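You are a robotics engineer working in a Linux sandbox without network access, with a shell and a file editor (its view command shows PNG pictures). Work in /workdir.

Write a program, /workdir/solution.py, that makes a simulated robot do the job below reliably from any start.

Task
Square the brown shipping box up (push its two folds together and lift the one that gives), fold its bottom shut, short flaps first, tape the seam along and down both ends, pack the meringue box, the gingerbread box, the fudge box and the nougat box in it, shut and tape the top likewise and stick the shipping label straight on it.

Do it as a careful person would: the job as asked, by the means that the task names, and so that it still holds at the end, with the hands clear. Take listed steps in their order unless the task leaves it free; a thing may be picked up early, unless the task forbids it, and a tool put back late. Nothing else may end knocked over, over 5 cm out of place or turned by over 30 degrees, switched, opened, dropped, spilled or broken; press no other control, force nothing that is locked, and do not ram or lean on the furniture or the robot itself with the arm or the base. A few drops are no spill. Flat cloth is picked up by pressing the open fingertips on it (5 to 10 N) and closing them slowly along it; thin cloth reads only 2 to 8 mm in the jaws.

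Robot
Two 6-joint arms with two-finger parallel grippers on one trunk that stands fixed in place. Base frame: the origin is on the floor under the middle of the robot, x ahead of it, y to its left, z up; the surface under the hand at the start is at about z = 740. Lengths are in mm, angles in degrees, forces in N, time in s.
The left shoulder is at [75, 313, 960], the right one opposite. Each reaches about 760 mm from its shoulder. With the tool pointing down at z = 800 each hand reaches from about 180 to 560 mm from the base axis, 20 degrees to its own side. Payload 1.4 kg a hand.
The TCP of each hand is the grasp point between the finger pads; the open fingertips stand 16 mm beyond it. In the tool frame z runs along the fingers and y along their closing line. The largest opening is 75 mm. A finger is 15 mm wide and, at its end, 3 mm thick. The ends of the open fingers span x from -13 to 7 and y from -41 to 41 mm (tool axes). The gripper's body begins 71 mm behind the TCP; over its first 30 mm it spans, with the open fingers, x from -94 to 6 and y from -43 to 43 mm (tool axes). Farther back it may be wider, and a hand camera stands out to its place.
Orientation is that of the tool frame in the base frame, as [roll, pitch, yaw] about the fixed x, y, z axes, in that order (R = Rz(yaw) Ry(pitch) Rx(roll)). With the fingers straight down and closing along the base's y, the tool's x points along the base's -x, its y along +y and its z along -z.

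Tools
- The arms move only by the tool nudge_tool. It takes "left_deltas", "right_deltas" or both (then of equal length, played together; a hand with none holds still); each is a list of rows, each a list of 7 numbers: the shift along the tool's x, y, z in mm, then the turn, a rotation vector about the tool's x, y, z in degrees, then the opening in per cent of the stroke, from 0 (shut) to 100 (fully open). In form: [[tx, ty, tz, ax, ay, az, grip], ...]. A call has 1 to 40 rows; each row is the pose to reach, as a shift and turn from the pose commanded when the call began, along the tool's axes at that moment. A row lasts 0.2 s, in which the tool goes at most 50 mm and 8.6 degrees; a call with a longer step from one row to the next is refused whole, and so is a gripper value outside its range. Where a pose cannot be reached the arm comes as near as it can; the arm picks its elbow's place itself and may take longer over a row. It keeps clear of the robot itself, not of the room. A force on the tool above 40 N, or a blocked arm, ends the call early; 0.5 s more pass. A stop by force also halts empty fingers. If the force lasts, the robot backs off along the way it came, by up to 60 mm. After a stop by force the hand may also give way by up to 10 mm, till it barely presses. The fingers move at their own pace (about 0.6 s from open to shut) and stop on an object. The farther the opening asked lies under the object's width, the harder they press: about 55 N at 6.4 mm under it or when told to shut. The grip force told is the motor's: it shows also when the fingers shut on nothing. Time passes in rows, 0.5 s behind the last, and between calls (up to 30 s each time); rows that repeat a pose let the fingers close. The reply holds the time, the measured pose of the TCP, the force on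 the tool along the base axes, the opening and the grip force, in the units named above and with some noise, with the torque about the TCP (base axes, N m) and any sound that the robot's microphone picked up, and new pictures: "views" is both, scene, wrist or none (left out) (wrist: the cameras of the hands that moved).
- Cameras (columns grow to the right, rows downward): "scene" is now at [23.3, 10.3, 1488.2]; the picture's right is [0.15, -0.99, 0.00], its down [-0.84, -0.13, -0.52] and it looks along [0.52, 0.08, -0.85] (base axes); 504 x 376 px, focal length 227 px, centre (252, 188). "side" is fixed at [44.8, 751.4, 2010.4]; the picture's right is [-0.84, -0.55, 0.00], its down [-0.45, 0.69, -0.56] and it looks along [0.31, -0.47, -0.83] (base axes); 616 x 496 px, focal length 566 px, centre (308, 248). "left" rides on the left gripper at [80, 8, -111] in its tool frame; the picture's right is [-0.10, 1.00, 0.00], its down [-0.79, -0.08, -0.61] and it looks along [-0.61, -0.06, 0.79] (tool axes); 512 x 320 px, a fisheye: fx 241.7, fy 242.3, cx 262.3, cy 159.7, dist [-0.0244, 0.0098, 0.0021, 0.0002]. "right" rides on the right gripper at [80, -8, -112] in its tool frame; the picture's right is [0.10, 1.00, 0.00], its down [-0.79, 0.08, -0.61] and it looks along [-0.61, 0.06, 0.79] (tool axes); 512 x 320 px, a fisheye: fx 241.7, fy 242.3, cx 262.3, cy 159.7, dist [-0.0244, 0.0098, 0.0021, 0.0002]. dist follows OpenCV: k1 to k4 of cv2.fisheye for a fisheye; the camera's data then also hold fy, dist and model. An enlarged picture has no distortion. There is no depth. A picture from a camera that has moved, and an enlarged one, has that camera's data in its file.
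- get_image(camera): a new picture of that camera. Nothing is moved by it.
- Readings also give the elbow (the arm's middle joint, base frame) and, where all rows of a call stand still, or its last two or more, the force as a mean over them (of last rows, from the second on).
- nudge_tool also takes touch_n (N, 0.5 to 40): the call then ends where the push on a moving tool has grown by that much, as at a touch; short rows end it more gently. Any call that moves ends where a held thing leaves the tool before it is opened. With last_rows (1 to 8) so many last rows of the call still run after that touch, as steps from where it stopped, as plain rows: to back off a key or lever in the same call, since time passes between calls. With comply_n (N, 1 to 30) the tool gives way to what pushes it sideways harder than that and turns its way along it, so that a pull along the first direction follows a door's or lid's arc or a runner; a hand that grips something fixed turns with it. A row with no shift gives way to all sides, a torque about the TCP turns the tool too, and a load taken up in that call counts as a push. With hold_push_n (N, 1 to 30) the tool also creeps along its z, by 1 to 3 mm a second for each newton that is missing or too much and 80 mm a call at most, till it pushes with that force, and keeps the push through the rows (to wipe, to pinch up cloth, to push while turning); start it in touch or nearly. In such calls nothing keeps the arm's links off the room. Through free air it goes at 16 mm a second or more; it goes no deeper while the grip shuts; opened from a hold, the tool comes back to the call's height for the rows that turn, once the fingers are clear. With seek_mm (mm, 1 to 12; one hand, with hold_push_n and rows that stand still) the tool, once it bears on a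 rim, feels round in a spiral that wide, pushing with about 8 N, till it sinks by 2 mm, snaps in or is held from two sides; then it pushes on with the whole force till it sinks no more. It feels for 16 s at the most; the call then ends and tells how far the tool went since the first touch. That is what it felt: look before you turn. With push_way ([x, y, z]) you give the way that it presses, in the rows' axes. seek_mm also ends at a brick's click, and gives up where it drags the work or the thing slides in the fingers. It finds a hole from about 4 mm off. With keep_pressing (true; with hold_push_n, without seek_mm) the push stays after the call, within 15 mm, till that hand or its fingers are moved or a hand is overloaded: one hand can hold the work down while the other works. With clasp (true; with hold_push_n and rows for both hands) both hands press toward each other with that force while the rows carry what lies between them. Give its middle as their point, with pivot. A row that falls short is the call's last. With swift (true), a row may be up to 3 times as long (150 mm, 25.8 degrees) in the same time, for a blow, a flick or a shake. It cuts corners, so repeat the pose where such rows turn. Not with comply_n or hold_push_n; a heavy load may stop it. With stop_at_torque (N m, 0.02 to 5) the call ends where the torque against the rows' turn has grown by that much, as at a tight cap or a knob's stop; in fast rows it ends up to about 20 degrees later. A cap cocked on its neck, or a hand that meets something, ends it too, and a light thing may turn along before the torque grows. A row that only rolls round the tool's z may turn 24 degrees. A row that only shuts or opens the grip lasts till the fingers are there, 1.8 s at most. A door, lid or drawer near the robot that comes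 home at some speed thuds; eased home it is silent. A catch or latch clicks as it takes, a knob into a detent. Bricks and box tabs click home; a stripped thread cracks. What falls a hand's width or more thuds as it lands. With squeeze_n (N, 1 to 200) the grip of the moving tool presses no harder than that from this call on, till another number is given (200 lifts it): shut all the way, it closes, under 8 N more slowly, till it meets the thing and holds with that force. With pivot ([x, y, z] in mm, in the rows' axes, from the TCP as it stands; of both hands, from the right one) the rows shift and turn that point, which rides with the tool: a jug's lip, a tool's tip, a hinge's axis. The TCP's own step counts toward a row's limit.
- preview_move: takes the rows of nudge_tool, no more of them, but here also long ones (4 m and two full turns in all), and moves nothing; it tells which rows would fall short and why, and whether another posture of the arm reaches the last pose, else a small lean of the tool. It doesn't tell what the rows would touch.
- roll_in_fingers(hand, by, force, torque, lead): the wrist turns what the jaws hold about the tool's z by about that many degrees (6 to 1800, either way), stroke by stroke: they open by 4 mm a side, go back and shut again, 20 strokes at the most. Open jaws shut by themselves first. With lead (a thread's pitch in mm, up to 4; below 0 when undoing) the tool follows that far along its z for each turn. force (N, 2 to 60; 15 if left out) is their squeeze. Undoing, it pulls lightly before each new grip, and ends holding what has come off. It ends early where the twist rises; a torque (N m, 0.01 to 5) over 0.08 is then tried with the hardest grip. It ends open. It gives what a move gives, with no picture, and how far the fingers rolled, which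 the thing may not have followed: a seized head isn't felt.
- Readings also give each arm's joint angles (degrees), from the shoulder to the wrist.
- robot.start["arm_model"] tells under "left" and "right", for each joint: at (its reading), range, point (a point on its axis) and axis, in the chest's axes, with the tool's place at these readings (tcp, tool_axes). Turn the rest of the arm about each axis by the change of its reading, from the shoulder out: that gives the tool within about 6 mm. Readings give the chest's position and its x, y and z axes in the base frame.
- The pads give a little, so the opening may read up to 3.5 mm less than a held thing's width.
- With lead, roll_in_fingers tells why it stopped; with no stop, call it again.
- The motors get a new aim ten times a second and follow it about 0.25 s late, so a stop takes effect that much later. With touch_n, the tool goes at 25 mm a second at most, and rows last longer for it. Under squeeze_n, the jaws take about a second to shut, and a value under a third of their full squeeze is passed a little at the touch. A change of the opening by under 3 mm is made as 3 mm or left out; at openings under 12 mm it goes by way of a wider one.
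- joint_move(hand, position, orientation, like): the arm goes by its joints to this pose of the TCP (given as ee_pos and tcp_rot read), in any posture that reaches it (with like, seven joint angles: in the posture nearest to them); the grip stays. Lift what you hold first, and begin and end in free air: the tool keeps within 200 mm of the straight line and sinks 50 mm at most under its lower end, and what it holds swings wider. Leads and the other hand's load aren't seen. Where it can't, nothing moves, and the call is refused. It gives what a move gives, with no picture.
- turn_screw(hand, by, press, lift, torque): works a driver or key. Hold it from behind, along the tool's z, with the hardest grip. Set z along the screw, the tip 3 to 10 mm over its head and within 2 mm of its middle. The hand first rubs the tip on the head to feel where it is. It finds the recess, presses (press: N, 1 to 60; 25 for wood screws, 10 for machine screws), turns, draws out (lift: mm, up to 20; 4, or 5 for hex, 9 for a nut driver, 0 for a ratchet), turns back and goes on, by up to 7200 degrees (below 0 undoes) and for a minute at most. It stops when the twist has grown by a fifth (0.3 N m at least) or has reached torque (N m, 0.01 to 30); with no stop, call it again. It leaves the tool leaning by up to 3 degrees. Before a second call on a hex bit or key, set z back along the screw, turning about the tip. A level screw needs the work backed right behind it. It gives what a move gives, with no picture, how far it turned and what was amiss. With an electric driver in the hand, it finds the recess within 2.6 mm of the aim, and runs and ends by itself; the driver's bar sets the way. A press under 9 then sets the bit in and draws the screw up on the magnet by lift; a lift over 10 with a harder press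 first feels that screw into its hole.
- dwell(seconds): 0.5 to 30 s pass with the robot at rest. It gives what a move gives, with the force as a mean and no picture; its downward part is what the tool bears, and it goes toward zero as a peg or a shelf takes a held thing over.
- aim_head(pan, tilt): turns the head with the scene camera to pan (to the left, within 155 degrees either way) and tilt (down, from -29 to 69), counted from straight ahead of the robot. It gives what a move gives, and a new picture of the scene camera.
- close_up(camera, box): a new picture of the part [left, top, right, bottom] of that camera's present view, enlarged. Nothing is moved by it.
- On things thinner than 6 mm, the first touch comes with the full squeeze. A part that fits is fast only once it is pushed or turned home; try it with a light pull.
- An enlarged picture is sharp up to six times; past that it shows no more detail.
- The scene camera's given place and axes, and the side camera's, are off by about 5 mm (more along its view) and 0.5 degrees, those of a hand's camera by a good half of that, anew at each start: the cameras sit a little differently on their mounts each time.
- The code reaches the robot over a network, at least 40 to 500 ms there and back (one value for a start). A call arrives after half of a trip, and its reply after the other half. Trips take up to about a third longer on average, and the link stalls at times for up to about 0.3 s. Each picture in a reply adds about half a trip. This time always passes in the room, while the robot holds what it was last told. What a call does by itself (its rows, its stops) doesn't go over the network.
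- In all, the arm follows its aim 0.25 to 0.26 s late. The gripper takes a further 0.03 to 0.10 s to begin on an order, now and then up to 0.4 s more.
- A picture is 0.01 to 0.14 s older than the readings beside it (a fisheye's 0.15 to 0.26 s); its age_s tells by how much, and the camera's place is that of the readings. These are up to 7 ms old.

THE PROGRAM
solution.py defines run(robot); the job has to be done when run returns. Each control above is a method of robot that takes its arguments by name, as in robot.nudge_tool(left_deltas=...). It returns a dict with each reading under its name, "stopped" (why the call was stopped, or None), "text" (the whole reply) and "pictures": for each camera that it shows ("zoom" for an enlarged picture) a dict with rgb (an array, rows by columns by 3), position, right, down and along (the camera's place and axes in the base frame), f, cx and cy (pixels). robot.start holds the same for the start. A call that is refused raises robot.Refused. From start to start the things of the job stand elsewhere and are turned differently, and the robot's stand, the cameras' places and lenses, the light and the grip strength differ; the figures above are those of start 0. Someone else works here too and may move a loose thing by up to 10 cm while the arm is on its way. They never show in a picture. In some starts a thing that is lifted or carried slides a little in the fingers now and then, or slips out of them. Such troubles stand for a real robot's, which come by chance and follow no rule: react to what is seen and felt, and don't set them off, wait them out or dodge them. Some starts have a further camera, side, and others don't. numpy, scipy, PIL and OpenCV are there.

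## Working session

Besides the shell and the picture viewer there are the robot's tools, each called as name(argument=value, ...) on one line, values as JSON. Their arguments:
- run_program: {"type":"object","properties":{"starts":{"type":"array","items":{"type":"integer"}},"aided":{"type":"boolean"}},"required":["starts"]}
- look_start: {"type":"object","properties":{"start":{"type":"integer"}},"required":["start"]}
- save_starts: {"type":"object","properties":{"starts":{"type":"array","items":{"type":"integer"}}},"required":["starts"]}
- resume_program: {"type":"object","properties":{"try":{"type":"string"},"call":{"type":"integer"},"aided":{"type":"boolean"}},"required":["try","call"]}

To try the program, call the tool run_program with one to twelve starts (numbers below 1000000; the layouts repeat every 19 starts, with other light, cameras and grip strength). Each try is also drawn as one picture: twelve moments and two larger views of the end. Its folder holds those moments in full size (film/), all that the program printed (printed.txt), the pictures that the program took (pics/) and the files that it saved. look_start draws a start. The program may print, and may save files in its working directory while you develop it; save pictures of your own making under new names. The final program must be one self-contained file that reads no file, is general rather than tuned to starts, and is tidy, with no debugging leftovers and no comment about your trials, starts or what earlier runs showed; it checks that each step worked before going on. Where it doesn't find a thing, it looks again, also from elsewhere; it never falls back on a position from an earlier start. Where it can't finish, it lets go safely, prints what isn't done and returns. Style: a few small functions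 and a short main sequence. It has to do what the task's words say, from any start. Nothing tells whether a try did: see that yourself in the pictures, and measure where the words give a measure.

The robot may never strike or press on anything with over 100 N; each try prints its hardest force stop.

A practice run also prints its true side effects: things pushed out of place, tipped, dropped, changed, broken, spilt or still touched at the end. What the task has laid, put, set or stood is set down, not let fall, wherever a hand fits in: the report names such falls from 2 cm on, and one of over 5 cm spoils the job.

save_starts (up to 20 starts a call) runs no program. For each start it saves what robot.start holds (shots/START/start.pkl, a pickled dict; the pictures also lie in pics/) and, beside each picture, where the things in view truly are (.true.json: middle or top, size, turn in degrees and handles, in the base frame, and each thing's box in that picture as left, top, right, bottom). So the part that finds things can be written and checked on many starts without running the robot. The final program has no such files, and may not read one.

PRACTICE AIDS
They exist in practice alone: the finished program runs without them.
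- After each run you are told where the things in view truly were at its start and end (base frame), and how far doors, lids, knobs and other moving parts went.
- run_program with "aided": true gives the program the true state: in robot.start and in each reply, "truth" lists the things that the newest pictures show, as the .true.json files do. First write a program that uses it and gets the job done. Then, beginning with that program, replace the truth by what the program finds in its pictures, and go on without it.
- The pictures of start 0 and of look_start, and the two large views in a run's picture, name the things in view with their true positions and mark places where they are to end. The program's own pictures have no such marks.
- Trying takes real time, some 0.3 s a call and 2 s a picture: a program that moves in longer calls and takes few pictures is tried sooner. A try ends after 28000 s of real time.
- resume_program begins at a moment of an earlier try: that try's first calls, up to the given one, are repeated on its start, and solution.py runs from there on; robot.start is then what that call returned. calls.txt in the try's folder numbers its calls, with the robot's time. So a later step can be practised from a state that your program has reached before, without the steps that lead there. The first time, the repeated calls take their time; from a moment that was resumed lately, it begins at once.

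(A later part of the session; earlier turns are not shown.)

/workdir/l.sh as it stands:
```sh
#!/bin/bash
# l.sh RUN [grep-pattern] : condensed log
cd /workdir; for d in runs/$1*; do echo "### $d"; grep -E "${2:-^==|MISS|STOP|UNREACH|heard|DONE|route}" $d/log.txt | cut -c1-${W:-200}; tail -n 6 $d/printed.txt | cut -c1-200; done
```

run_program(starts=[191,193,198,201,197,199,202,203,205,207,200,196], aided=true)

```text
start 191: the program ran to its end; ended at 2885 s after 1318 calls; force stops 0; side effects: none; picture: runs/116_start191/film.png
truly, at the start (base frame, mm): brown shipping box middle [478.0, 180.0, 742.0], turned -90.0 degrees; meringue box middle [409.0, 337.0, 761.0], turned -169.0 degrees; brown shipping box inside top [433.0, 180.0, 823.0], turned -90.0 degrees; gingerbread box middle [401.0, 509.0, 757.0], turned -46.0 degrees; fudge box middle [491.0, -370.0, 755.0], turned 93.0 degrees; nougat box middle [379.0, -408.0, 754.0], turned 130.0 degrees; shipping label middle [583.0, 400.0, 815.0], turned -90.0 degrees; short toadstool stem middle [448.0, -570.0, 777.0], turned -90.0 degrees; tall toadstool stem middle [498.0, -620.0, 788.0], turned -90.0 degrees; chocolate fir middle [548.0, -570.0, 795.0], turned -90.0 degrees; red tape gun middle [486.0, -204.0, 769.0], turned -2.0 degrees; short toadstool stem middle [448.0, -670.0, 777.0], turned -90.0 degrees; chocolate fir middle [548.0, -620.0, 795.0], turned -90.0 degrees; cake pillar middle [598.0, -570.0, 801.0], turned -90.0 degrees; drying block middle [523.0, -645.0, 754.0], turned -90.0 degrees; chocolate fir middle [548.0, -670.0, 795.0], turned -90.0 degrees
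truly, at the end (base frame, mm): brown shipping box middle [409.0, -68.0, 792.0], turned 157.0 degrees; meringue box middle [504.0, 19.0, 768.0], turned 158.0 degrees; brown shipping box inside top [441.0, 7.0, 748.0], turned 157.0 degrees; gingerbread box middle [472.0, -44.0, 764.0], turned -24.0 degrees; fudge box middle [372.0, -5.0, 762.0], turned -24.0 degrees; nougat box middle [394.0, 67.0, 761.0], turned -21.0 degrees; shipping label middle [456.0, 45.0, 845.0], turned -112.0 degrees; short toadstool stem middle [448.0, -570.0, 777.0], turned -90.0 degrees; short toadstool stem middle [448.0, -670.0, 777.0], turned -90.0 degrees; tall toadstool stem middle [498.0, -620.0, 788.0], turned -90.0 degrees; chocolate fir middle [548.0, -570.0, 795.0], turned -90.0 degrees; chocolate fir middle [548.0, -620.0, 795.0], turned -90.0 degrees; drying block middle [523.0, -645.0, 754.0], turned -90.0 degrees; chocolate fir middle [548.0, -670.0, 795.0], turned -90.0 degrees; cake pillar middle [598.0, -570.0, 801.0], turned -90.0 degrees; cake pillar middle [598.0, -620.0, 801.0], turned -90.0 degrees
truly, parts that move: brown shipping box left bottom flap turns from 90 (shut) to 0 (open) degrees: 0 at the start, 0 to 133.6 on the way, 89.7 at the end; brown shipping box back wall turns from 90 (shut) to 0 (open) degrees: 178 at the start, 45 to 178 on the way, 92.4 at the end; brown shipping box back bottom flap turns from 90 (shut) to 0 (open) degrees: 0 at the start, -2 to 90.3 on the way, 90 at the end; brown shipping box right wall turns from 90 (shut) to 0 (open) degrees: 2 at the start, 2 to 135 on the way, 87.6 at the end; brown shipping box right bottom flap turns from 90 (shut) to 0 (open) degrees: -0 at the start, -0 to 128.3 on the way, 89.7 at the end; brown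 shipping box front bottom flap turns from 90 (shut) to 0 (open) degrees: 0 at the start, -0.5 to 90.3 on the way, 90 at the end; brown shipping box left wall turns from 90 (shut) to 0 (open) degrees: 2 at the start, 2 to 135 on the way, 87.6 at the end; brown shipping box back top flap turns from 90 (shut) to 0 (open) degrees: 0 at the start, 0 to 90.3 on the way, 90.1 at the end

start 193: the program ran to its end; ended at 2897 s after 1466 calls; force stops 0; side effects: none; picture: runs/116_start193/film.png
truly, at the start (base frame, mm): brown shipping box middle [429.0, 54.0, 742.0], turned -79.0 degrees; meringue box middle [302.0, 275.0, 761.0], turned 10.0 degrees; brown shipping box inside top [385.0, 45.0, 823.0], turned -79.0 degrees; gingerbread box middle [361.0, 407.0, 757.0], turned -25.0 degrees; fudge box middle [290.0, -525.0, 755.0], turned 150.0 degrees; nougat box middle [456.0, -473.0, 754.0], turned -48.0 degrees; shipping label middle [482.0, 305.0, 815.0], turned -97.0 degrees; brown shipping box left bottom flap middle [337.0, 67.0, 748.0], turned to 0.0 degrees (shut 90.0, open 0.0); brown shipping box left wall middle [423.0, 83.0, 748.0], turned to 2.0 degrees (shut 90.0, open 0.0); brown shipping box front bottom flap middle [339.0, 36.0, 742.0], turned to 0.0 degrees (shut 90.0, open 0.0); label feeder middle [508.0, 302.0, 777.0], turned -97.0 degrees; red tape gun middle [416.0, -323.0, 769.0], turned 5.0 degrees; brown shipping box left top flap middle [509.0, 100.0, 748.0], turned to 0.0 degrees (shut 90.0, open 0.0); brown shipping box front top flap middle [518.0, 71.0, 742.0], turned to 0.0 degrees (shut 90.0, open 0.0); short toadstool stem middle [348.0, -720.0, 777.0], turned -90.0 degrees; chocolate fir middle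 [448.0, -720.0, 795.0], turned -90.0 degrees
truly, at the end (base frame, mm): brown shipping box middle [393.0, -99.0, 792.0], turned 156.0 degrees; meringue box middle [481.0, -11.0, 768.0], turned -28.0 degrees; brown shipping box inside top [426.0, -24.0, 748.0], turned 156.0 degrees; gingerbread box middle [453.0, -75.0, 764.0], turned -25.0 degrees; fudge box middle [363.0, -34.0, 762.0], turned -23.0 degrees; nougat box middle [400.0, 32.0, 761.0], turned 154.0 degrees; shipping label middle [443.0, 16.0, 845.0], turned -114.0 degrees; red tape gun middle [427.0, -314.0, 769.0], turned 8.0 degrees; short toadstool stem middle [348.0, -720.0, 777.0], turned -90.0 degrees; chocolate fir middle [448.0, -720.0, 795.0], turned -90.0 degrees; label feeder middle [508.0, 302.0, 777.0], turned -97.0 degrees; tall toadstool stem middle [398.0, -770.0, 788.0], turned -90.0 degrees; cake pillar middle [498.0, -720.0, 801.0], turned -90.0 degrees; chocolate fir middle [448.0, -770.0, 795.0], turned -90.0 degrees; short toadstool stem middle [348.0, -820.0, 777.0], turned -90.0 degrees; cake pillar middle [498.0, -770.0, 801.0], turned -90.0 degrees
truly, parts that move: brown shipping box left bottom flap turns from 90 (shut) to 0 (open) degrees: 0 at the start, -0.3 to 133.5 on the way, 89.7 at the end; brown shipping box left wall turns from 90 (shut) to 0 (open) degrees: 2 at the start, 2 to 135 on the way, 87.6 at the end; brown shipping box front bottom flap turns from 90 (shut) to 0 (open) degrees: 0 at the start, -3.1 to 90.3 on the way, 90 at the end; brown shipping box left top flap turns from 90 (shut) to 0 (open) degrees: 0 at the start, -1.5 to 127.3 on the way, 89.8 at the end; brown shipping box front top flap turns from 90 (shut) to 0 (open) degrees: 0 at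 the start, -2.1 to 90.3 on the way, 90 at the end; brown shipping box right bottom flap turns from 90 (shut) to 0 (open) degrees: -0 at the start, -0 to 130.1 on the way, 89.7 at the end; brown shipping box back wall turns from 90 (shut) to 0 (open) degrees: 178 at the start, 45 to 178 on the way, 92.4 at the end; brown shipping box back top flap turns from 90 (shut) to 0 (open) degrees: 0 at the start, -0.6 to 90.3 on the way, 90.1 at the end

start 198: the program ran to its end; ended at 2345 s after 1280 calls; force stops 0; side effects: none; picture: runs/116_start198/film.png
truly, at the start (base frame, mm): brown shipping box middle [407.0, -79.0, 742.0], turned -77.0 degrees; meringue box middle [457.0, 320.0, 761.0], turned -162.0 degrees; brown shipping box inside top [364.0, -89.0, 823.0], turned -77.0 degrees; gingerbread box middle [483.0, 194.0, 757.0], turned -115.0 degrees; fudge box middle [550.0, -624.0, 755.0], turned 129.0 degrees; nougat box middle [661.0, -557.0, 754.0], turned -11.0 degrees; shipping label middle [643.0, 171.0, 815.0], turned -95.0 degrees; short toadstool stem middle [448.0, -770.0, 777.0], turned -90.0 degrees; brown shipping box right bottom flap middle [364.0, -284.0, 745.0], turned to -0.0 degrees (shut 90.0, open 0.0); tall toadstool stem middle [498.0, -820.0, 788.0], turned -90.0 degrees; chocolate fir middle [548.0, -770.0, 795.0], turned -90.0 degrees; brown shipping box back bottom flap middle [354.0, -256.0, 751.0], turned to 0.0 degrees (shut 90.0, open 0.0); short toadstool stem middle [448.0, -870.0, 777.0], turned -90.0 degrees; chocolate fir middle [548.0, -820.0, 795.0], turned -90.0 degrees; cake pillar middle [598.0, -770.0, 801.0], turned -90.0 degrees; red tape gun middle [580.0, -407.0, 769.0], turned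 -8.0 degrees
truly, at the end (base frame, mm): brown shipping box middle [396.0, -87.0, 792.0], turned 156.0 degrees; meringue box middle [495.0, -6.0, 768.0], turned 154.0 degrees; brown shipping box inside top [430.0, -12.0, 748.0], turned 156.0 degrees; gingerbread box middle [459.0, -64.0, 764.0], turned 154.0 degrees; fudge box middle [357.0, -17.0, 762.0], turned -25.0 degrees; nougat box middle [388.0, 50.0, 761.0], turned 155.0 degrees; shipping label middle [452.0, 28.0, 845.0], turned -114.0 degrees; short toadstool stem middle [448.0, -770.0, 777.0], turned -90.0 degrees; red tape gun middle [580.0, -404.0, 769.0], turned -5.0 degrees
truly, parts that move: brown shipping box right bottom flap turns from 90 (shut) to 0 (open) degrees: -0 at the start, -0 to 129.9 on the way, 89.7 at the end; brown shipping box back bottom flap turns from 90 (shut) to 0 (open) degrees: 0 at the start, -2 to 90.3 on the way, 90 at the end; brown shipping box back wall turns from 90 (shut) to 0 (open) degrees: 178 at the start, 45 to 178 on the way, 90.6 at the end; brown shipping box left top flap turns from 90 (shut) to 0 (open) degrees: 0 at the start, -3 to 127.2 on the way, 89.8 at the end; brown shipping box left wall turns from 90 (shut) to 0 (open) degrees: 2 at the start, 2 to 135 on the way, 89.4 at the end; brown shipping box front top flap turns from 90 (shut) to 0 (open) degrees: 0 at the start, -3.4 to 90.3 on the way, 89.9 at the end; brown shipping box left bottom flap turns from 90 (shut) to 0 (open) degrees: 0 at the start, 0 to 134.5 on the way, 89.7 at the end; brown shipping box front bottom flap turns from 90 (shut) to 0 (open) degrees: 0 at the start, -1 to 90.3 on the way, 90 at the end

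start 201: the program ran to its end; ended at 2524 s after 1268 calls; force stops 0; side effects: none; picture: runs/116_start201/film.png
truly, at the start (base frame, mm): meringue box middle [326.0, 314.0, 761.0], turned -135.0 degrees; brown shipping box inside top [383.0, 130.0, 823.0], turned -90.0 degrees; gingerbread box middle [351.0, 509.0, 757.0], turned -112.0 degrees; fudge box middle [294.0, -394.0, 755.0], turned 151.0 degrees; nougat box middle [489.0, -438.0, 754.0], turned 28.0 degrees; shipping label middle [533.0, 350.0, 815.0], turned -90.0 degrees; brown shipping box left bottom flap middle [341.0, 160.0, 748.0], turned to 0.0 degrees (shut 90.0, open 0.0); brown shipping box front bottom flap middle [337.0, 130.0, 742.0], turned to 0.0 degrees (shut 90.0, open 0.0); brown shipping box left wall middle [428.0, 160.0, 748.0], turned to 2.0 degrees (shut 90.0, open 0.0); short toadstool stem middle [398.0, -620.0, 777.0], turned -90.0 degrees; red tape gun middle [436.0, -254.0, 769.0], turned -2.0 degrees; brown shipping box left top flap middle [516.0, 160.0, 748.0], turned to 0.0 degrees (shut 90.0, open 0.0); label feeder middle [559.0, 350.0, 777.0], turned -90.0 degrees; brown shipping box front top flap middle [519.0, 130.0, 742.0], turned to 0.0 degrees (shut 90.0, open 0.0); chocolate fir middle [498.0, -620.0, 795.0], turned -90.0 degrees; tall toadstool stem middle [448.0, -670.0, 788.0], turned -90.0 degrees
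truly, at the end (base frame, mm): brown shipping box middle [406.0, -89.0, 792.0], turned 152.0 degrees; meringue box middle [508.0, -10.0, 768.0], turned 153.0 degrees; brown shipping box inside top [444.0, -17.0, 748.0], turned 152.0 degrees; gingerbread box middle [473.0, -68.0, 764.0], turned 153.0 degrees; fudge box middle [376.0, -16.0, 762.0], turned -31.0 degrees; nougat box middle [410.0, 47.0, 761.0], turned 151.0 degrees; shipping label middle [461.0, 20.0, 846.0], turned -117.0 degrees; short toadstool stem middle [398.0, -620.0, 777.0], turned -90.0 degrees; tall toadstool stem middle [448.0, -670.0, 788.0], turned -90.0 degrees; chocolate fir middle [498.0, -620.0, 795.0], turned -90.0 degrees; short toadstool stem middle [398.0, -720.0, 777.0], turned -90.0 degrees; chocolate fir middle [498.0, -670.0, 795.0], turned -90.0 degrees; cake pillar middle [548.0, -620.0, 801.0], turned -90.0 degrees; red tape gun middle [444.0, -257.0, 769.0], turned 0.0 degrees; label feeder middle [559.0, 350.0, 777.0], turned -90.0 degrees; drying block middle [473.0, -695.0, 754.0], turned -90.0 degrees
truly, parts that move: brown shipping box left bottom flap turns from 90 (shut) to 0 (open) degrees: 0 at the start, 0 to 133.3 on the way, 89.7 at the end; brown shipping box front bottom flap turns from 90 (shut) to 0 (open) degrees: 0 at the start, -0.7 to 90.3 on the way, 90 at the end; brown shipping box left wall turns from 90 (shut) to 0 (open) degrees: 2 at the start, 2 to 135 on the way, 87.6 at the end; brown shipping box left top flap turns from 90 (shut) to 0 (open) degrees: 0 at the start, -0.8 to 127.2 on the way, 90 at the end; brown shipping box front top flap turns from 90 (shut) to 0 (open) degrees: 0 at the start, -1.4 to 90.3 on the way, 89.9 at the end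; brown shipping box back wall turns from 90 (shut) to 0 (open) degrees: 178 at the start, 45 to 178 on the way, 92.4 at the end; brown shipping box back top flap turns from 90 (shut) to 0 (open) degrees: 0 at the start, -1.5 to 90.3 on the way, 90.3 at the end; brown shipping box right wall turns from 90 (shut) to 0 (open) degrees: 2 at the start, 2 to 135 on the way, 87.6 at the end

start 197: the simulator could not run this start; take another

start 199: the program ran to its end; ended at 2608 s after 1320 calls; force stops 0; side effects: none; picture: runs/116_start199/film.png
truly, at the start (base frame, mm): brown shipping box middle [482.0, 120.0, 742.0], turned -124.0 degrees; meringue box middle [348.0, 361.0, 761.0], turned 153.0 degrees; brown shipping box inside top [444.0, 144.0, 823.0], turned -124.0 degrees; gingerbread box middle [449.0, 482.0, 757.0], turned -101.0 degrees; fudge box middle [317.0, -409.0, 755.0], turned -31.0 degrees; nougat box middle [452.0, -369.0, 754.0], turned 155.0 degrees; shipping label middle [647.0, 377.0, 815.0], turned -62.0 degrees; short toadstool stem middle [398.0, -570.0, 777.0], turned -90.0 degrees; brown shipping box left bottom flap middle [426.0, 193.0, 748.0], turned to 0.0 degrees (shut 90.0, open 0.0); brown shipping box front bottom flap middle [406.0, 170.0, 742.0], turned to 0.0 degrees (shut 90.0, open 0.0); chocolate fir middle [498.0, -570.0, 795.0], turned -90.0 degrees; tall toadstool stem middle [448.0, -620.0, 788.0], turned -90.0 degrees; brown shipping box back bottom flap middle [317.0, 37.0, 751.0], turned to 0.0 degrees (shut 90.0, open 0.0); brown shipping box left wall middle [498.0, 145.0, 748.0], turned to 2.0 degrees (shut 90.0, open 0.0); short toadstool stem middle [398.0, -670.0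, 777.0], turned -90.0 degrees; chocolate fir middle [498.0, -620.0, 795.0], turned -90.0 degrees
truly, at the end (base frame, mm): brown shipping box middle [400.0, -90.0, 792.0], turned 156.0 degrees; meringue box middle [498.0, -6.0, 768.0], turned 155.0 degrees; brown shipping box inside top [433.0, -16.0, 748.0], turned 156.0 degrees; gingerbread box middle [466.0, -69.0, 764.0], turned 155.0 degrees; fudge box middle [363.0, -22.0, 762.0], turned 155.0 degrees; nougat box middle [397.0, 45.0, 761.0], turned -24.0 degrees; shipping label middle [453.0, 22.0, 845.0], turned -115.0 degrees; short toadstool stem middle [398.0, -570.0, 777.0], turned -90.0 degrees; tall toadstool stem middle [448.0, -620.0, 788.0], turned -90.0 degrees; chocolate fir middle [498.0, -570.0, 795.0], turned -90.0 degrees; short toadstool stem middle [398.0, -670.0, 777.0], turned -90.0 degrees; chocolate fir middle [498.0, -620.0, 795.0], turned -90.0 degrees; cake pillar middle [548.0, -570.0, 801.0], turned -90.0 degrees; drying block middle [473.0, -645.0, 754.0], turned -90.0 degrees; chocolate fir middle [498.0, -670.0, 795.0], turned -90.0 degrees; cake pillar middle [548.0, -620.0, 801.0], turned -90.0 degrees
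truly, parts that move: brown shipping box left bottom flap turns from 90 (shut) to 0 (open) degrees: 0 at the start, 0 to 133.5 on the way, 89.7 at the end; brown shipping box front bottom flap turns from 90 (shut) to 0 (open) degrees: 0 at the start, -0.4 to 90.3 on the way, 90 at the end; brown shipping box back bottom flap turns from 90 (shut) to 0 (open) degrees: 0 at the start, -2.1 to 90.3 on the way, 90 at the end; brown shipping box left wall turns from 90 (shut) to 0 (open) degrees: 2 at the start, 2 to 135 on the way, 88.3 at the end; brown shipping box back wall turns from 90 (shut) to 0 (open) degrees: 178 at the start, 45 to 178 on the way, 91.7 at the end; brown shipping box front top flap turns from 90 (shut) to 0 (open) degrees: 0 at the start, -2.1 to 90.3 on the way, 90 at the end; brown shipping box left top flap turns from 90 (shut) to 0 (open) degrees: 0 at the start, -1.5 to 127.3 on the way, 89.9 at the end; brown shipping box right wall turns from 90 (shut) to 0 (open) degrees: 2 at the start, 2 to 135 on the way, 88.3 at the end

start 202: the program ran to its end; ended at 2542 s after 1294 calls; force stops 0; side effects: none; picture: runs/116_start202/film.png
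truly, at the start (base frame, mm): brown shipping box middle [425.0, 36.0, 742.0], turned -74.0 degrees; meringue box middle [363.0, 236.0, 761.0], turned -73.0 degrees; brown shipping box inside top [382.0, 24.0, 823.0], turned -74.0 degrees; gingerbread box middle [393.0, 458.0, 757.0], turned 160.0 degrees; fudge box middle [415.0, -469.0, 755.0], turned -8.0 degrees; nougat box middle [531.0, -500.0, 754.0], turned 162.0 degrees; shipping label middle [485.0, 272.0, 815.0], turned -61.0 degrees; short toadstool stem middle [398.0, -670.0, 777.0], turned -90.0 degrees; red tape gun middle [447.0, -317.0, 769.0], turned 15.0 degrees; label feeder middle [507.0, 285.0, 777.0], turned -61.0 degrees; tall toadstool stem middle [448.0, -720.0, 788.0], turned -90.0 degrees; short toadstool stem middle [398.0, -770.0, 777.0], turned -90.0 degrees; chocolate fir middle [498.0, -720.0, 795.0], turned -90.0 degrees; cake pillar middle [548.0, -670.0, 801.0], turned -90.0 degrees; brown shipping box right bottom flap middle [393.0, -171.0, 745.0], turned to -0.0 degrees (shut 90.0, open 0.0); brown shipping box back bottom flap middle [381.0, -143.0, 751.0], turned to 0.0 degrees (shut 90.0, open 0.0)
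truly, at the end (base frame, mm): brown shipping box middle [414.0, -101.0, 792.0], turned 161.0 degrees; meringue box middle [496.0, -6.0, 768.0], turned -20.0 degrees; brown shipping box inside top [441.0, -24.0, 748.0], turned 161.0 degrees; gingerbread box middle [471.0, -71.0, 764.0], turned 160.0 degrees; fudge box middle [365.0, -32.0, 762.0], turned 161.0 degrees; nougat box middle [390.0, 39.0, 761.0], turned -19.0 degrees; shipping label middle [457.0, 17.0, 845.0], turned -109.0 degrees; short toadstool stem middle [398.0, -670.0, 777.0], turned -90.0 degrees; red tape gun middle [425.0, -319.0, 769.0], turned 18.0 degrees; chocolate fir middle [498.0, -670.0, 795.0], turned -90.0 degrees; tall toadstool stem middle [448.0, -720.0, 788.0], turned -90.0 degrees; label feeder middle [507.0, 285.0, 777.0], turned -61.0 degrees; short toadstool stem middle [398.0, -770.0, 777.0], turned -90.0 degrees; chocolate fir middle [498.0, -720.0, 795.0], turned -90.0 degrees; cake pillar middle [548.0, -670.0, 801.0], turned -90.0 degrees; drying block middle [473.0, -745.0, 754.0], turned -90.0 degrees
truly, parts that move: brown shipping box right bottom flap turns from 90 (shut) to 0 (open) degrees: -0 at the start, -0 to 130.5 on the way, 89.7 at the end; brown shipping box back bottom flap turns from 90 (shut) to 0 (open) degrees: 0 at the start, -2 to 90.3 on the way, 90 at the end; brown shipping box left wall turns from 90 (shut) to 0 (open) degrees: 2 at the start, 2 to 135 on the way, 87.7 at the end; brown shipping box left top flap turns from 90 (shut) to 0 (open) degrees: 0 at the start, -0.6 to 127.2 on the way, 89.9 at the end; brown shipping box front top flap turns from 90 (shut) to 0 (open) degrees: 0 at the start, -1 to 90.3 on the way, 90 at the end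; brown shipping box left bottom flap turns from 90 (shut) to 0 (open) degrees: 0 at the start, 0 to 134.1 on the way, 89.7 at the end; brown shipping box front bottom flap turns from 90 (shut) to 0 (open) degrees: 0 at the start, -2.6 to 90.3 on the way, 90 at the end; brown shipping box back wall turns from 90 (shut) to 0 (open) degrees: 178 at the start, 45 to 178 on the way, 92.3 at the end

start 203: the program ran to its end; ended at 2532 s after 1217 calls; force stops 0; side effects: none; picture: runs/116_start203/film.png
truly, at the start (base frame, mm): brown shipping box middle [348.0, 112.0, 742.0], turned -91.0 degrees; meringue box middle [358.0, 338.0, 761.0], turned 76.0 degrees; brown shipping box inside top [303.0, 113.0, 823.0], turned -91.0 degrees; gingerbread box middle [322.0, 454.0, 757.0], turned -146.0 degrees; fudge box middle [290.0, -468.0, 755.0], turned -82.0 degrees; nougat box middle [532.0, -180.0, 754.0], turned -141.0 degrees; shipping label middle [483.0, 300.0, 815.0], turned -90.0 degrees; red tape gun middle [386.0, -304.0, 769.0], turned -2.0 degrees; label feeder middle [509.0, 300.0, 777.0], turned -90.0 degrees; brown shipping box left wall middle [348.0, 142.0, 748.0], turned to 2.0 degrees (shut 90.0, open 0.0); short toadstool stem middle [348.0, -670.0, 777.0], turned -90.0 degrees; brown shipping box left bottom flap middle [261.0, 144.0, 748.0], turned to 0.0 degrees (shut 90.0, open 0.0); brown shipping box left top flap middle [435.0, 141.0, 748.0], turned to 0.0 degrees (shut 90.0, open 0.0); brown shipping box front bottom flap middle [256.0, 114.0, 742.0], turned to 0.0 degrees (shut 90.0, open 0.0); chocolate fir middle [448.0, -670.0, 795.0], turned -90.0 degrees; brown shipping box front top flap middle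 [439.0, 111.0, 742.0], turned to 0.0 degrees (shut 90.0, open 0.0)
truly, at the end (base frame, mm): brown shipping box middle [399.0, -85.0, 792.0], turned 153.0 degrees; meringue box middle [495.0, -4.0, 768.0], turned -27.0 degrees; brown shipping box inside top [435.0, -12.0, 748.0], turned 153.0 degrees; gingerbread box middle [465.0, -68.0, 764.0], turned 152.0 degrees; fudge box middle [375.0, -18.0, 762.0], turned 156.0 degrees; nougat box middle [407.0, 45.0, 761.0], turned -25.0 degrees; shipping label middle [456.0, 25.0, 845.0], turned -117.0 degrees; short toadstool stem middle [348.0, -670.0, 777.0], turned -90.0 degrees; chocolate fir middle [448.0, -670.0, 795.0], turned -90.0 degrees; red tape gun middle [410.0, -296.0, 769.0], turned 0.0 degrees; tall toadstool stem middle [398.0, -720.0, 788.0], turned -90.0 degrees; cake pillar middle [498.0, -670.0, 801.0], turned -90.0 degrees; chocolate fir middle [448.0, -720.0, 795.0], turned -90.0 degrees; label feeder middle [509.0, 300.0, 777.0], turned -90.0 degrees; short toadstool stem middle [348.0, -770.0, 777.0], turned -90.0 degrees; cake pillar middle [498.0, -720.0, 801.0], turned -90.0 degrees
truly, parts that move: brown shipping box left wall turns from 90 (shut) to 0 (open) degrees: 2 at the start, 2 to 135 on the way, 87.8 at the end; brown shipping box left bottom flap turns from 90 (shut) to 0 (open) degrees: 0 at the start, 0 to 128.2 on the way, 89.7 at the end; brown shipping box left top flap turns from 90 (shut) to 0 (open) degrees: 0 at the start, -1.8 to 127.4 on the way, 90 at the end; brown shipping box front bottom flap turns from 90 (shut) to 0 (open) degrees: 0 at the start, -0.8 to 90.3 on the way, 90 at the end; brown shipping box front top flap turns from 90 (shut) to 0 (open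) degrees: 0 at the start, -1.3 to 90.3 on the way, 90 at the end; brown shipping box back top flap turns from 90 (shut) to 0 (open) degrees: 0 at the start, -2.5 to 90.3 on the way, 90.2 at the end; brown shipping box back wall turns from 90 (shut) to 0 (open) degrees: 178 at the start, 45 to 178 on the way, 92.2 at the end; brown shipping box right top flap turns from 90 (shut) to 0 (open) degrees: -0 at the start, -1.8 to 132.8 on the way, 90 at the end

start 205: the program ran to its end; ended at 2429 s after 1256 calls; force stops 0; side effects: none; picture: runs/116_start205/film.png
truly, at the start (base frame, mm): brown shipping box middle [428.0, 130.0, 742.0], turned -90.0 degrees; meringue box middle [403.0, 489.0, 761.0], turned 167.0 degrees; brown shipping box inside top [383.0, 130.0, 823.0], turned -90.0 degrees; gingerbread box middle [440.0, 320.0, 757.0], turned 117.0 degrees; fudge box middle [385.0, -425.0, 755.0], turned 8.0 degrees; nougat box middle [541.0, -395.0, 754.0], turned 132.0 degrees; shipping label middle [533.0, 350.0, 815.0], turned -90.0 degrees; brown shipping box back bottom flap middle [337.0, -30.0, 751.0], turned to 0.0 degrees (shut 90.0, open 0.0); brown shipping box back wall middle [428.0, -30.0, 751.0], turned to 178.0 degrees (shut 90.0, open 0.0); brown shipping box front bottom flap middle [337.0, 130.0, 742.0], turned to 0.0 degrees (shut 90.0, open 0.0); brown shipping box left bottom flap middle [341.0, 160.0, 748.0], turned to 0.0 degrees (shut 90.0, open 0.0); brown shipping box left wall middle [428.0, 160.0, 748.0], turned to 2.0 degrees (shut 90.0, open 0.0); brown shipping box back top flap middle [519.0, -30.0, 751.0], turned to 0.0 degrees (shut 90.0, open 0.0); brown shipping box front top flap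 middle [519.0, 130.0, 742.0], turned to 0.0 degrees (shut 90.0, open 0.0); red tape gun middle [436.0, -254.0, 769.0], turned -2.0 degrees; brown shipping box left top flap middle [516.0, 160.0, 748.0], turned to 0.0 degrees (shut 90.0, open 0.0)
truly, at the end (base frame, mm): brown shipping box middle [406.0, -91.0, 792.0], turned 155.0 degrees; meringue box middle [497.0, -5.0, 768.0], turned 152.0 degrees; brown shipping box inside top [440.0, -17.0, 748.0], turned 155.0 degrees; gingerbread box middle [462.0, -66.0, 764.0], turned -23.0 degrees; fudge box middle [362.0, -19.0, 762.0], turned 155.0 degrees; nougat box middle [407.0, 41.0, 761.0], turned -23.0 degrees; shipping label middle [455.0, 21.0, 846.0], turned -115.0 degrees; short toadstool stem middle [398.0, -620.0, 777.0], turned -90.0 degrees; tall toadstool stem middle [448.0, -670.0, 788.0], turned -90.0 degrees; chocolate fir middle [498.0, -620.0, 795.0], turned -90.0 degrees; short toadstool stem middle [398.0, -720.0, 777.0], turned -90.0 degrees; chocolate fir middle [498.0, -670.0, 795.0], turned -90.0 degrees; cake pillar middle [548.0, -620.0, 801.0], turned -90.0 degrees; label feeder middle [559.0, 350.0, 777.0], turned -90.0 degrees; drying block middle [473.0, -695.0, 754.0], turned -90.0 degrees; red tape gun middle [451.0, -255.0, 769.0], turned 0.0 degrees
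truly, parts that move: brown shipping box back bottom flap turns from 90 (shut) to 0 (open) degrees: 0 at the start, -2 to 90.3 on the way, 90 at the end; brown shipping box back wall turns from 90 (shut) to 0 (open) degrees: 178 at the start, 45 to 178 on the way, 92.4 at the end; brown shipping box front bottom flap turns from 90 (shut) to 0 (open) degrees: 0 at the start, -3.1 to 90.3 on the way, 90 at the end; brown shipping box left bottom flap turns from 90 (shut) to 0 (open) degrees: 0 at the start, -0.2 to 134.2 on the way, 89.7 at the end; brown shipping box left wall turns from 90 (shut) to 0 (open) degrees: 2 at the start, 2 to 135 on the way, 87.6 at the end; brown shipping box back top flap turns from 90 (shut) to 0 (open) degrees: 0 at the start, -1 to 90.3 on the way, 90.1 at the end; brown shipping box front top flap turns from 90 (shut) to 0 (open) degrees: 0 at the start, -1.1 to 90.3 on the way, 89.9 at the end; brown shipping box left top flap turns from 90 (shut) to 0 (open) degrees: 0 at the start, -2.1 to 127.2 on the way, 89.8 at the end

start 207: the program ran to its end; ended at 2442 s after 1342 calls; force stops 0; side effects: none; picture: runs/116_start207/film.png
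truly, at the start (base frame, mm): brown shipping box middle [447.0, 18.0, 742.0], turned -74.0 degrees; meringue box middle [383.0, 218.0, 761.0], turned 115.0 degrees; brown shipping box inside top [404.0, 6.0, 823.0], turned -74.0 degrees; gingerbread box middle [445.0, 365.0, 757.0], turned -175.0 degrees; fudge box middle [447.0, -463.0, 755.0], turned -12.0 degrees; nougat box middle [394.0, -558.0, 754.0], turned -71.0 degrees; shipping label middle [609.0, 227.0, 815.0], turned -103.0 degrees; short toadstool stem middle [448.0, -720.0, 777.0], turned -90.0 degrees; chocolate fir middle [548.0, -720.0, 795.0], turned -90.0 degrees; tall toadstool stem middle [498.0, -770.0, 788.0], turned -90.0 degrees; short toadstool stem middle [448.0, -820.0, 777.0], turned -90.0 degrees; chocolate fir middle [548.0, -770.0, 795.0], turned -90.0 degrees; cake pillar middle [598.0, -720.0, 801.0], turned -90.0 degrees; drying block middle [523.0, -795.0, 754.0], turned -90.0 degrees; cake pillar middle [598.0, -770.0, 801.0], turned -90.0 degrees; chocolate fir middle [548.0, -820.0, 795.0], turned -90.0 degrees
truly, at the end (base frame, mm): brown shipping box middle [407.0, -93.0, 792.0], turned 156.0 degrees; meringue box middle [492.0, -2.0, 768.0], turned 154.0 degrees; brown shipping box inside top [440.0, -18.0, 748.0], turned 156.0 degrees; gingerbread box middle [461.0, -67.0, 764.0], turned 156.0 degrees; fudge box middle [367.0, -25.0, 762.0], turned 155.0 degrees; nougat box middle [399.0, 43.0, 761.0], turned 156.0 degrees; shipping label middle [460.0, 21.0, 845.0], turned -114.0 degrees; short toadstool stem middle [448.0, -720.0, 777.0], turned -90.0 degrees; chocolate fir middle [548.0, -720.0, 795.0], turned -90.0 degrees; tall toadstool stem middle [498.0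, -770.0, 788.0], turned -90.0 degrees
truly, parts that move: brown shipping box right bottom flap turns from 90 (shut) to 0 (open) degrees: -0 at the start, -0 to 132.2 on the way, 89.7 at the end; brown shipping box back bottom flap turns from 90 (shut) to 0 (open) degrees: 0 at the start, -2 to 90.3 on the way, 90 at the end; brown shipping box left wall turns from 90 (shut) to 0 (open) degrees: 2 at the start, 2 to 135 on the way, 87.6 at the end; brown shipping box left top flap turns from 90 (shut) to 0 (open) degrees: 0 at the start, -0.9 to 127.2 on the way, 90 at the end; brown shipping box front top flap turns from 90 (shut) to 0 (open) degrees: 0 at the start, -1.5 to 90.3 on the way, 89.9 at the end; brown shipping box left bottom flap turns from 90 (shut) to 0 (open) degrees: 0 at the start, 0 to 133.6 on the way, 89.7 at the end; brown shipping box front bottom flap turns from 90 (shut) to 0 (open) degrees: 0 at the start, -3.2 to 90.3 on the way, 90 at the end; brown shipping box back wall turns from 90 (shut) to 0 (open) degrees: 178 at the start, 45 to 178 on the way, 92.4 at the end

start 200: the program ran to its end; ended at 2802 s after 1312 calls; force stops 0; side effects: none; picture: runs/116_start200/film.png
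truly, at the start (base frame, mm): meringue box middle [219.0, 356.0, 761.0], turned -93.0 degrees; brown shipping box inside top [215.0, 139.0, 823.0], turned -82.0 degrees; gingerbread box middle [304.0, 461.0, 757.0], turned 7.0 degrees; fudge box middle [320.0, -429.0, 755.0], turned 58.0 degrees; nougat box middle [214.0, -408.0, 754.0], turned -58.0 degrees; shipping label middle [483.0, 347.0, 815.0], turned -99.0 degrees; red tape gun middle [432.0, -269.0, 769.0], turned -4.0 degrees; brown shipping box left wall middle [254.0, 176.0, 748.0], turned to 2.0 degrees (shut 90.0, open 0.0); brown shipping box left top flap middle [341.0, 189.0, 748.0], turned to 0.0 degrees (shut 90.0, open 0.0); brown shipping box left bottom flap middle [168.0, 163.0, 748.0], turned to 0.0 degrees (shut 90.0, open 0.0); short toadstool stem middle [298.0, -620.0, 777.0], turned -90.0 degrees; chocolate fir middle [398.0, -620.0, 795.0], turned -90.0 degrees; brown shipping box front top flap middle [349.0, 159.0, 742.0], turned to 0.0 degrees (shut 90.0, open 0.0); brown shipping box front bottom flap middle [169.0, 132.0, 742.0], turned to 0.0 degrees (shut 90.0, open 0.0); cake pillar middle [448.0, -620.0, 801.0], turned -90.0 degrees; label feeder middle [508.0, 343.0, 777.0], turned -99.0 degrees
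truly, at the end (base frame, mm): brown shipping box middle [412.0, -89.0, 792.0], turned 155.0 degrees; meringue box middle [504.0, -4.0, 768.0], turned -27.0 degrees; brown shipping box inside top [446.0, -14.0, 748.0], turned 155.0 degrees; gingerbread box middle [466.0, -61.0, 764.0], turned -24.0 degrees; fudge box middle [382.0, -23.0, 762.0], turned 155.0 degrees; nougat box middle [417.0, 44.0, 761.0], turned 157.0 degrees; shipping label middle [462.0, 28.0, 845.0], turned -114.0 degrees; short toadstool stem middle [298.0, -620.0, 777.0], turned -90.0 degrees; chocolate fir middle [398.0, -620.0, 795.0], turned -90.0 degrees; tall toadstool stem middle [348.0, -670.0, 788.0], turned -90.0 degrees; cake pillar middle [448.0, -620.0, 801.0], turned -90.0 degrees; chocolate fir middle [398.0, -670.0, 795.0], turned -90.0 degrees; short toadstool stem middle [298.0, -720.0, 777.0], turned -90.0 degrees; cake pillar middle [448.0, -670.0, 801.0], turned -90.0 degrees; chocolate fir middle [398.0, -720.0, 795.0], turned -90.0 degrees; drying block middle [373.0, -695.0, 754.0], turned -90.0 degrees
truly, parts that move: brown shipping box left wall turns from 90 (shut) to 0 (open) degrees: 2 at the start, 2 to 135 on the way, 87.6 at the end; brown shipping box left top flap turns from 90 (shut) to 0 (open) degrees: 0 at the start, -1.5 to 127.2 on the way, 89.8 at the end; brown shipping box left bottom flap turns from 90 (shut) to 0 (open) degrees: 0 at the start, 0 to 131.3 on the way, 89.7 at the end; brown shipping box front top flap turns from 90 (shut) to 0 (open) degrees: 0 at the start, -16.5 to 90.3 on the way, 89.9 at the end; brown shipping box front bottom flap turns from 90 (shut) to 0 (open) degrees: 0 at the start, -0.4 to 90.3 on the way, 90 at the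 end; brown shipping box back top flap turns from 90 (shut) to 0 (open) degrees: 0 at the start, -11.2 to 90.3 on the way, 90.1 at the end; brown shipping box right top flap turns from 90 (shut) to 0 (open) degrees: -0 at the start, -2.4 to 131.4 on the way, 89.8 at the end; brown shipping box back wall turns from 90 (shut) to 0 (open) degrees: 178 at the start, 45 to 178 on the way, 92.4 at the end

start 196: the program ran to its end; ended at 2570 s after 1082 calls; force stops 8, the hardest at 40 N; side effects: none; picture: runs/116_start196/film.png
truly, at the start (base frame, mm): meringue box middle [255.0, 170.0, 761.0], turned -59.0 degrees; brown shipping box inside top [358.0, -22.0, 823.0], turned -119.0 degrees; gingerbread box middle [362.0, 192.0, 757.0], turned -64.0 degrees; fudge box middle [275.0, -572.0, 755.0], turned 156.0 degrees; nougat box middle [467.0, -554.0, 754.0], turned -60.0 degrees; shipping label middle [535.0, 182.0, 815.0], turned -105.0 degrees; brown shipping box left bottom flap middle [335.0, 26.0, 748.0], turned to 0.0 degrees (shut 90.0, open 0.0); brown shipping box front bottom flap middle [317.0, 1.0, 742.0], turned to 0.0 degrees (shut 90.0, open 0.0); brown shipping box back wall middle [320.0, -183.0, 751.0], turned to 178.0 degrees (shut 90.0, open 0.0); brown shipping box right top flap middle [382.0, -252.0, 745.0], turned to -0.0 degrees (shut 90.0, open 0.0); brown shipping box back top flap middle [400.0, -227.0, 751.0], turned to 0.0 degrees (shut 90.0, open 0.0); brown shipping box back bottom flap middle [240.0, -139.0, 751.0], turned to 0.0 degrees (shut 90.0, open 0.0); brown shipping box left wall middle [412.0, -17.0, 748.0], turned to 2.0 degrees (shut 90.0, open 0.0); red tape gun middle [476.0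, -370.0, 769.0], turned 16.0 degrees; brown shipping box left top flap middle [488.0, -59.0, 748.0], turned to 0.0 degrees (shut 90.0, open 0.0); brown shipping box front top flap middle [477.0, -87.0, 742.0], turned to 0.0 degrees (shut 90.0, open 0.0)
truly, at the end (base frame, mm): brown shipping box middle [377.0, -53.0, 792.0], turned 113.0 degrees; meringue box middle [507.0, -48.0, 770.0], turned -76.0 degrees; brown shipping box inside top [453.0, -21.0, 749.0], turned 113.0 degrees; gingerbread box middle [442.0, -80.0, 765.0], turned -69.0 degrees; fudge box middle [394.0, 24.0, 763.0], turned -67.0 degrees; nougat box middle [471.0, 39.0, 763.0], turned 112.0 degrees; shipping label middle [535.0, 182.0, 815.0], turned -105.0 degrees; red tape gun middle [476.0, -366.0, 769.0], turned 17.0 degrees; short toadstool stem middle [348.0, -770.0, 777.0], turned -90.0 degrees; chocolate fir middle [448.0, -770.0, 795.0], turned -90.0 degrees; brown shipping box right top flap middle [406.0, 85.0, 881.0], turned to -1.2 degrees (shut 90.0, open 0.0); cake pillar middle [498.0, -770.0, 801.0], turned -90.0 degrees; tall toadstool stem middle [398.0, -820.0, 788.0], turned -90.0 degrees; brown shipping box left top flap middle [494.0, -123.0, 881.0], turned to -1.1 degrees (shut 90.0, open 0.0); chocolate fir middle [448.0, -820.0, 795.0], turned -90.0 degrees; brown shipping box front top flap middle [375.0, -54.0, 884.0], turned to -1.3 degrees (shut 90.0, open 0.0)
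truly, parts that move: brown shipping box left bottom flap turns from 90 (shut) to 0 (open) degrees: 0 at the start, 0 to 133.2 on the way, 89.7 at the end; brown shipping box front bottom flap turns from 90 (shut) to 0 (open) degrees: 0 at the start, -1.8 to 90.3 on the way, 89.3 at the end; brown shipping box back wall turns from 90 (shut) to 0 (open) degrees: 178 at the start, 45 to 178 on the way, 92.4 at the end; brown shipping box right top flap turns from 90 (shut) to 0 (open) degrees: -0 at the start, -3.5 to 1.5 on the way, -1.2 at the end; brown shipping box back top flap turns from 90 (shut) to 0 (open) degrees: 0 at the start, -11.3 to 2.9 on the way, 0.2 at the end; brown shipping box back bottom flap turns from 90 (shut) to 0 (open) degrees: 0 at the start, -2 to 90.3 on the way, 89.2 at the end; brown shipping box left wall turns from 90 (shut) to 0 (open) degrees: 2 at the start, 2 to 135 on the way, 87.6 at the end; brown shipping box left top flap turns from 90 (shut) to 0 (open) degrees: 0 at the start, -1.5 to 0 on the way, -1.1 at the end
Stopped, because stopped in row 6 (left hand): the force on the tool passed its limit at 40 N (the readings are from after the stop); the commanded pose is now the measured one. Not done: fold the top's short flaps; fold the top's long flaps; tape the top; put the tape gun back; stick the label on
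```

```bash
cd /workdir; W=260 ./l.sh 116 'MISS|GAVE|DONE|STOP|DEADLINE'
```

```text
### runs/116_start191
MISS square_up the box slides from under the left hand
STOP None ["right hand out of reach, approached as far as the arm can: row 1 (row 1: the arm can't take that pose from this posture; short by 0.0 mm and 3.0 degrees)"] [(array([ 25.6,  -4.2, 129.4, -31.4,  28.5, -92.1]), array([-0.1, -0.5,  0.6, -1.7, -1. , -2
MISS put_gun an arm can't get there
STOP None ["right hand out of reach, approached as far as the arm can: row 1 (row 1: the arm can't take that pose from this posture; short by 0.0 mm and 3.0 degrees)"] [(array([ 25.7,  -4. , 129.2, -31.4,  28.4, -92.1]), array([-0.2, -0.4,  1.2, -1.5, -1.3, -2
MISS put_gun an arm can't get there
ALL DONE t=2882 01:25
### runs/116_start193
MISS pack something is in the way of the right hand
STOP None ["left hand out of reach, approached as far as the arm can: row 2 (row 2: the arm would meet the robot's body; short by 5.0 mm and 0.0 degrees)"] [(array([ 58.4, -10. , 145.1, -21.1, 114.7,  33.5]), array([ 11.3, -23. , -14.1,  43.4,  17.9, -16.1]), 
MISS fold_long an arm can't get there
STOP None ["left hand out of reach, approached as far as the arm can: row 3 (row 3: the arm would meet the robot's body; short by 6.0 mm and 0.0 degrees)"] [(array([ 59.1,  -9.5, 144.6, -20.7, 115.7,  32.8]), array([ 11.2, -20.3, -14. ,  39.7,  17.6, -15.1]), 
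MISS fold_long an arm can't get there
STOP None ["left hand out of reach, approached as far as the arm can: row 1 (row 1: the arm would meet the robot's body; short by 4.0 mm and 1.0 degrees)"] [(array([ 52. ,  13.5, 154.1, -58.6, 103.4,  45.2]), array([ 0.4, -0.6,  0.6,  1.1, -0.9,  0.6]), [1.6, 
MISS fold_long an arm can't get there
STOP None ["left hand out of reach, approached as far as the arm can: row 1 (row 1: the arm would meet the robot's body; short by 3.0 mm and 1.0 degrees)"] [(array([ 53.4,  12.2, 152.9, -55.2, 105.5,  43.1]), array([ 0.5, -1.1,  0.8,  1.3, -0.6,  0.7]), [2.0, 
MISS fold_long an arm can't get there
STOP None ["left hand out of reach, approached as far as the arm can: row 1 (row 1: the arm can't take that pose from this posture; short by 0.0 mm and 3.0 degrees)"] [(array([ 31.8, -19.3, 139.7, -28.5,  32.2, -86.5]), array([ 0.1,  0.2, -0.1, -1.3, -0.9, -2.
MISS tape an arm can't get there
MISS stick_label something is in the way of the right hand
ALL DONE t=2895 01:28
### runs/116_start196
STOP stopped in row 10 (right hand): the held thing left the tool; the commanded pose is now the measured one [] [(array([-17. ,  15.5, 105.6,  41.4,  78.7, -38.8]), array([-0.6, -7.7, -6. , 11.6, -1. , -0.7]), [0.8, 0.2, 0.0])]
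MISS tape stopped in row 10 (right hand): the held thing left the tool; the commanded pose is now the measured one
STOP stopped in row 5 (left hand): the arm was blocked; the commanded pose is now the measured one [] [(array([ 32.5, -19.8, 140.5, -35. ,  33.1, -84.5]), array([ 0.6, -2. , -2.6, -6.8, -1. , -2.3]), [-0.6, 0.0, -0.5]), (array([ 26.7,  -9.7, 134.1, -36.7,  28.
MISS put_gun stopped in row 5 (left hand): the arm was blocked; the commanded pose is now the measured one
STOP stopped in row 5 (left hand): the held thing left the tool; the commanded pose is now the measured one [] [(array([ 46. ,  36.5,  58.1,  54.8,  69.2, -16.2]), array([ 24.1,  46.9, -58.1,  17.3,   2. ,  16.1]), [0.0, 0.7, 0.1])]
MISS pack stopped in row 5 (left hand): the held thing left the tool; the commanded pose is now the measured one
STOP stopped in row 37 (left hand): the force on the tool passed its limit at 40 N (the readings are from after the stop); the commanded pose is now the measured one [] [(array([ 26.6,  70.3,  16. ,  87. ,  57.9, -37.5]), array([ 0. , 13.5, -9.5, 15.2,  1.9, -
MISS fold_short stopped in row 37 (left hand): the force on the tool passed its limit at 40 N (the readings are from after the stop); the commanded pose is now the measured one
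STOP stopped in row 4 (left hand): the force on the tool passed its limit at 40 N (the readings are from after the stop); the commanded pose is now the measured one [] [(array([ 25.7,  69.9,  16. ,  87. ,  58. , -36.4]), array([-0.8, 13. , -9. , 14.3, -1.9, -2
MISS fold_short stopped in row 4 (left hand): the force on the tool passed its limit at 40 N (the readings are from after the stop); the commanded pose is now the measured one
STOP stopped in row 3 (left hand): the force on the tool passed its limit at 40 N (the readings are from after the stop); the commanded pose is now the measured one [] [(array([ 25.1,  69.9,  16. ,  87. ,  58. , -36.2]), array([ -0.8,  11.5, -10.8,  14.4,  -2.
MISS fold_short stopped in row 3 (left hand): the force on the tool passed its limit at 40 N (the readings are from after the stop); the commanded pose is now the measured one
STOP stopped in row 5 (left hand): the force on the tool passed its limit at 40 N (the readings are from after the stop); the commanded pose is now the measured one [] [(array([ 25.7,  61.3,  26.2,  72.4,  62.3, -35.7]), array([ 0.3, -0.6, -1.5, -0.8,  0.1, -0
MISS withdraw stopped in row 5 (left hand): the force on the tool passed its limit at 40 N (the readings are from after the stop); the commanded pose is now the measured one
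STOP stopped in row 7 (left hand): the force on the tool passed its limit at 40 N (the readings are from after the stop); the commanded pose is now the measured one [] [(array([ 25.6,  69.7,  16. ,  87. ,  58. , -35.1]), array([  0.4,  13.6, -11.1,  15.4,   1.
MISS fold_short stopped in row 7 (left hand): the force on the tool passed its limit at 40 N (the readings are from after the stop); the commanded pose is now the measured one
STOP stopped in row 5 (left hand): the force on the tool passed its limit at 40 N (the readings are from after the stop); the commanded pose is now the measured one [] [(array([ 25.3,  69.9,  16. ,  87. ,  58. , -36.3]), array([-0.7, 13.1, -9.7, 14.4, -1.6, -2
MISS fold_short stopped in row 5 (left hand): the force on the tool passed its limit at 40 N (the readings are from after the stop); the commanded pose is now the measured one
STOP stopped in row 6 (left hand): the force on the tool passed its limit at 40 N (the readings are from after the stop); the commanded pose is now the measured one [] [(array([ 25.3,  69.7,  16. ,  87. ,  58. , -35.3]), array([ -0. ,  13.6, -11.7,  15.4,   0.
MISS fold_short stopped in row 6 (left hand): the force on the tool passed its limit at 40 N (the readings are from after the stop); the commanded pose is now the measured one
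STOP stopped in row 5 (left hand): the force on the tool passed its limit at 40 N (the readings are from after the stop); the commanded pose is now the measured one [] [(array([ 25.1,  62.4,  25.2,  73.4,  60. , -33.9]), array([-0.3,  0.8, -3. ,  0.9,  0.5,  0
MISS withdraw stopped in row 5 (left hand): the force on the tool passed its limit at 40 N (the readings are from after the stop); the commanded pose is now the measured one
GAVE UP
Stopped, because stopped in row 6 (left hand): the force on the tool passed its limit at 40 N (the readings are from after the stop); the commanded pose is now the measured one. Not done: fold the top
### runs/116_start197
MISS tape a finger has missed its flap
STOP stopped in row 14 (right hand): the arm was blocked; the commanded pose is now the measured one [] [(array([-35.,   0.,  85.,  10.,  60.,   0.]), array([ 0.1, -2.4, -3.7, -5.7,  1. , -1.5]), [-5.9, 3.4, -10.9])]
MISS withdraw stopped in row 14 (right hand): the arm was blocked; the commanded pose is now the measured one
STOP None ["right hand out of reach, approached as far as the arm can: row 1 (row 1: the arm can't take that pose from this posture; short by 0.0 mm and 4.0 degrees)"] [(array([ 24.9,  -2.1, 127.9, -29.7,  27.2, -91.4]), array([ 0. , -0.6,  0.8, -2.1, -1. , -2
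MISS put_gun an arm can't get there
MISS tape a finger has missed its flap
MISS stick_label an arm can't get there
### runs/116_start198
ALL DONE t=2344 01:17
### runs/116_start199
MISS square_up the box slides from under the left hand
MISS tape a finger has missed its flap
ALL DONE t=2607 01:22
### runs/116_start200
STOP None ["right hand out of reach, approached as far as the arm can: row 1 (row 1: the arm can't take that pose from this posture; short by 0.0 mm and 5.0 degrees)"] [(array([ 23.8,  -7.1, 131.3, -33. ,  25.2, -88.4]), array([ 0.3, -0.5,  0.6, -1.5, -0.9, -4
MISS put_gun an arm can't get there
MISS pack the fingers missed the meringue box
ALL DONE t=2800 01:25
### runs/116_start201
STOP None ["right hand out of reach, approached as far as the arm can: row 1 (row 1: the arm can't take that pose from this posture; short by 0.0 mm and 5.0 degrees)"] [(array([ 24.9,  -8.5, 132.5, -34. ,  26.5, -87.4]), array([ 0.3, -0.9,  1.2, -1.8, -0.8, -3
MISS put_gun an arm can't get there
STOP None ["right hand out of reach, approached as far as the arm can: row 1 (row 1: the arm can't take that pose from this posture; short by 0.0 mm and 4.0 degrees)"] [(array([ 24.9,  -8.5, 132.5, -34. ,  26.6, -87.4]), array([-0. , -1. ,  0.6, -0.9, -1.2, -3
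MISS put_gun an arm can't get there
ALL DONE t=2522 01:21
### runs/116_start202
STOP stopped in row 5 (left hand): the held thing left the tool; the commanded pose is now the measured one [] [(array([ 12.1,   9. , 119.5,  40.7,  73.6, -57.9]), array([-0.1, -4.4, -3.9,  6.9, -0.5,  0.6]), [-0.4, -1.0, 0.5])]
MISS pack stopped in row 5 (left hand): the held thing left the tool; the commanded pose is now the measured one
MISS pack the fingers missed the meringue box
MISS stick_label something is in the way of the left hand
STOP None ['right hand out of reach, approached as far as the arm can: row 29 (row 29: joint 4 at its end (1 is at the shoulder); short by 25.0 mm and 5.0 degrees)'] [(array([ 26.8,  68.3,  16. ,  87. ,  55.4, -72.7]), array([ 2.4,  1.6,  0.4, -0.3, -1.7, -3.6
MISS stick_label an arm can't get there
ALL DONE t=2540 01:21
### runs/116_start203
ALL DONE t=2530 01:21
### runs/116_start205
STOP None ["right hand out of reach, approached as far as the arm can: row 1 (row 1: the arm can't take that pose from this posture; short by 0.0 mm and 4.0 degrees)"] [(array([ 26.4,  -7.3, 131.7, -31.4,  30.7, -91.3]), array([ 0.2, -0.2,  0.7, -1.1, -1.1, -3
MISS put_gun an arm can't get there
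ALL DONE t=2427 01:20
### runs/116_start207
MISS tape the roller has left its track
ALL DONE t=2440 01:23
```

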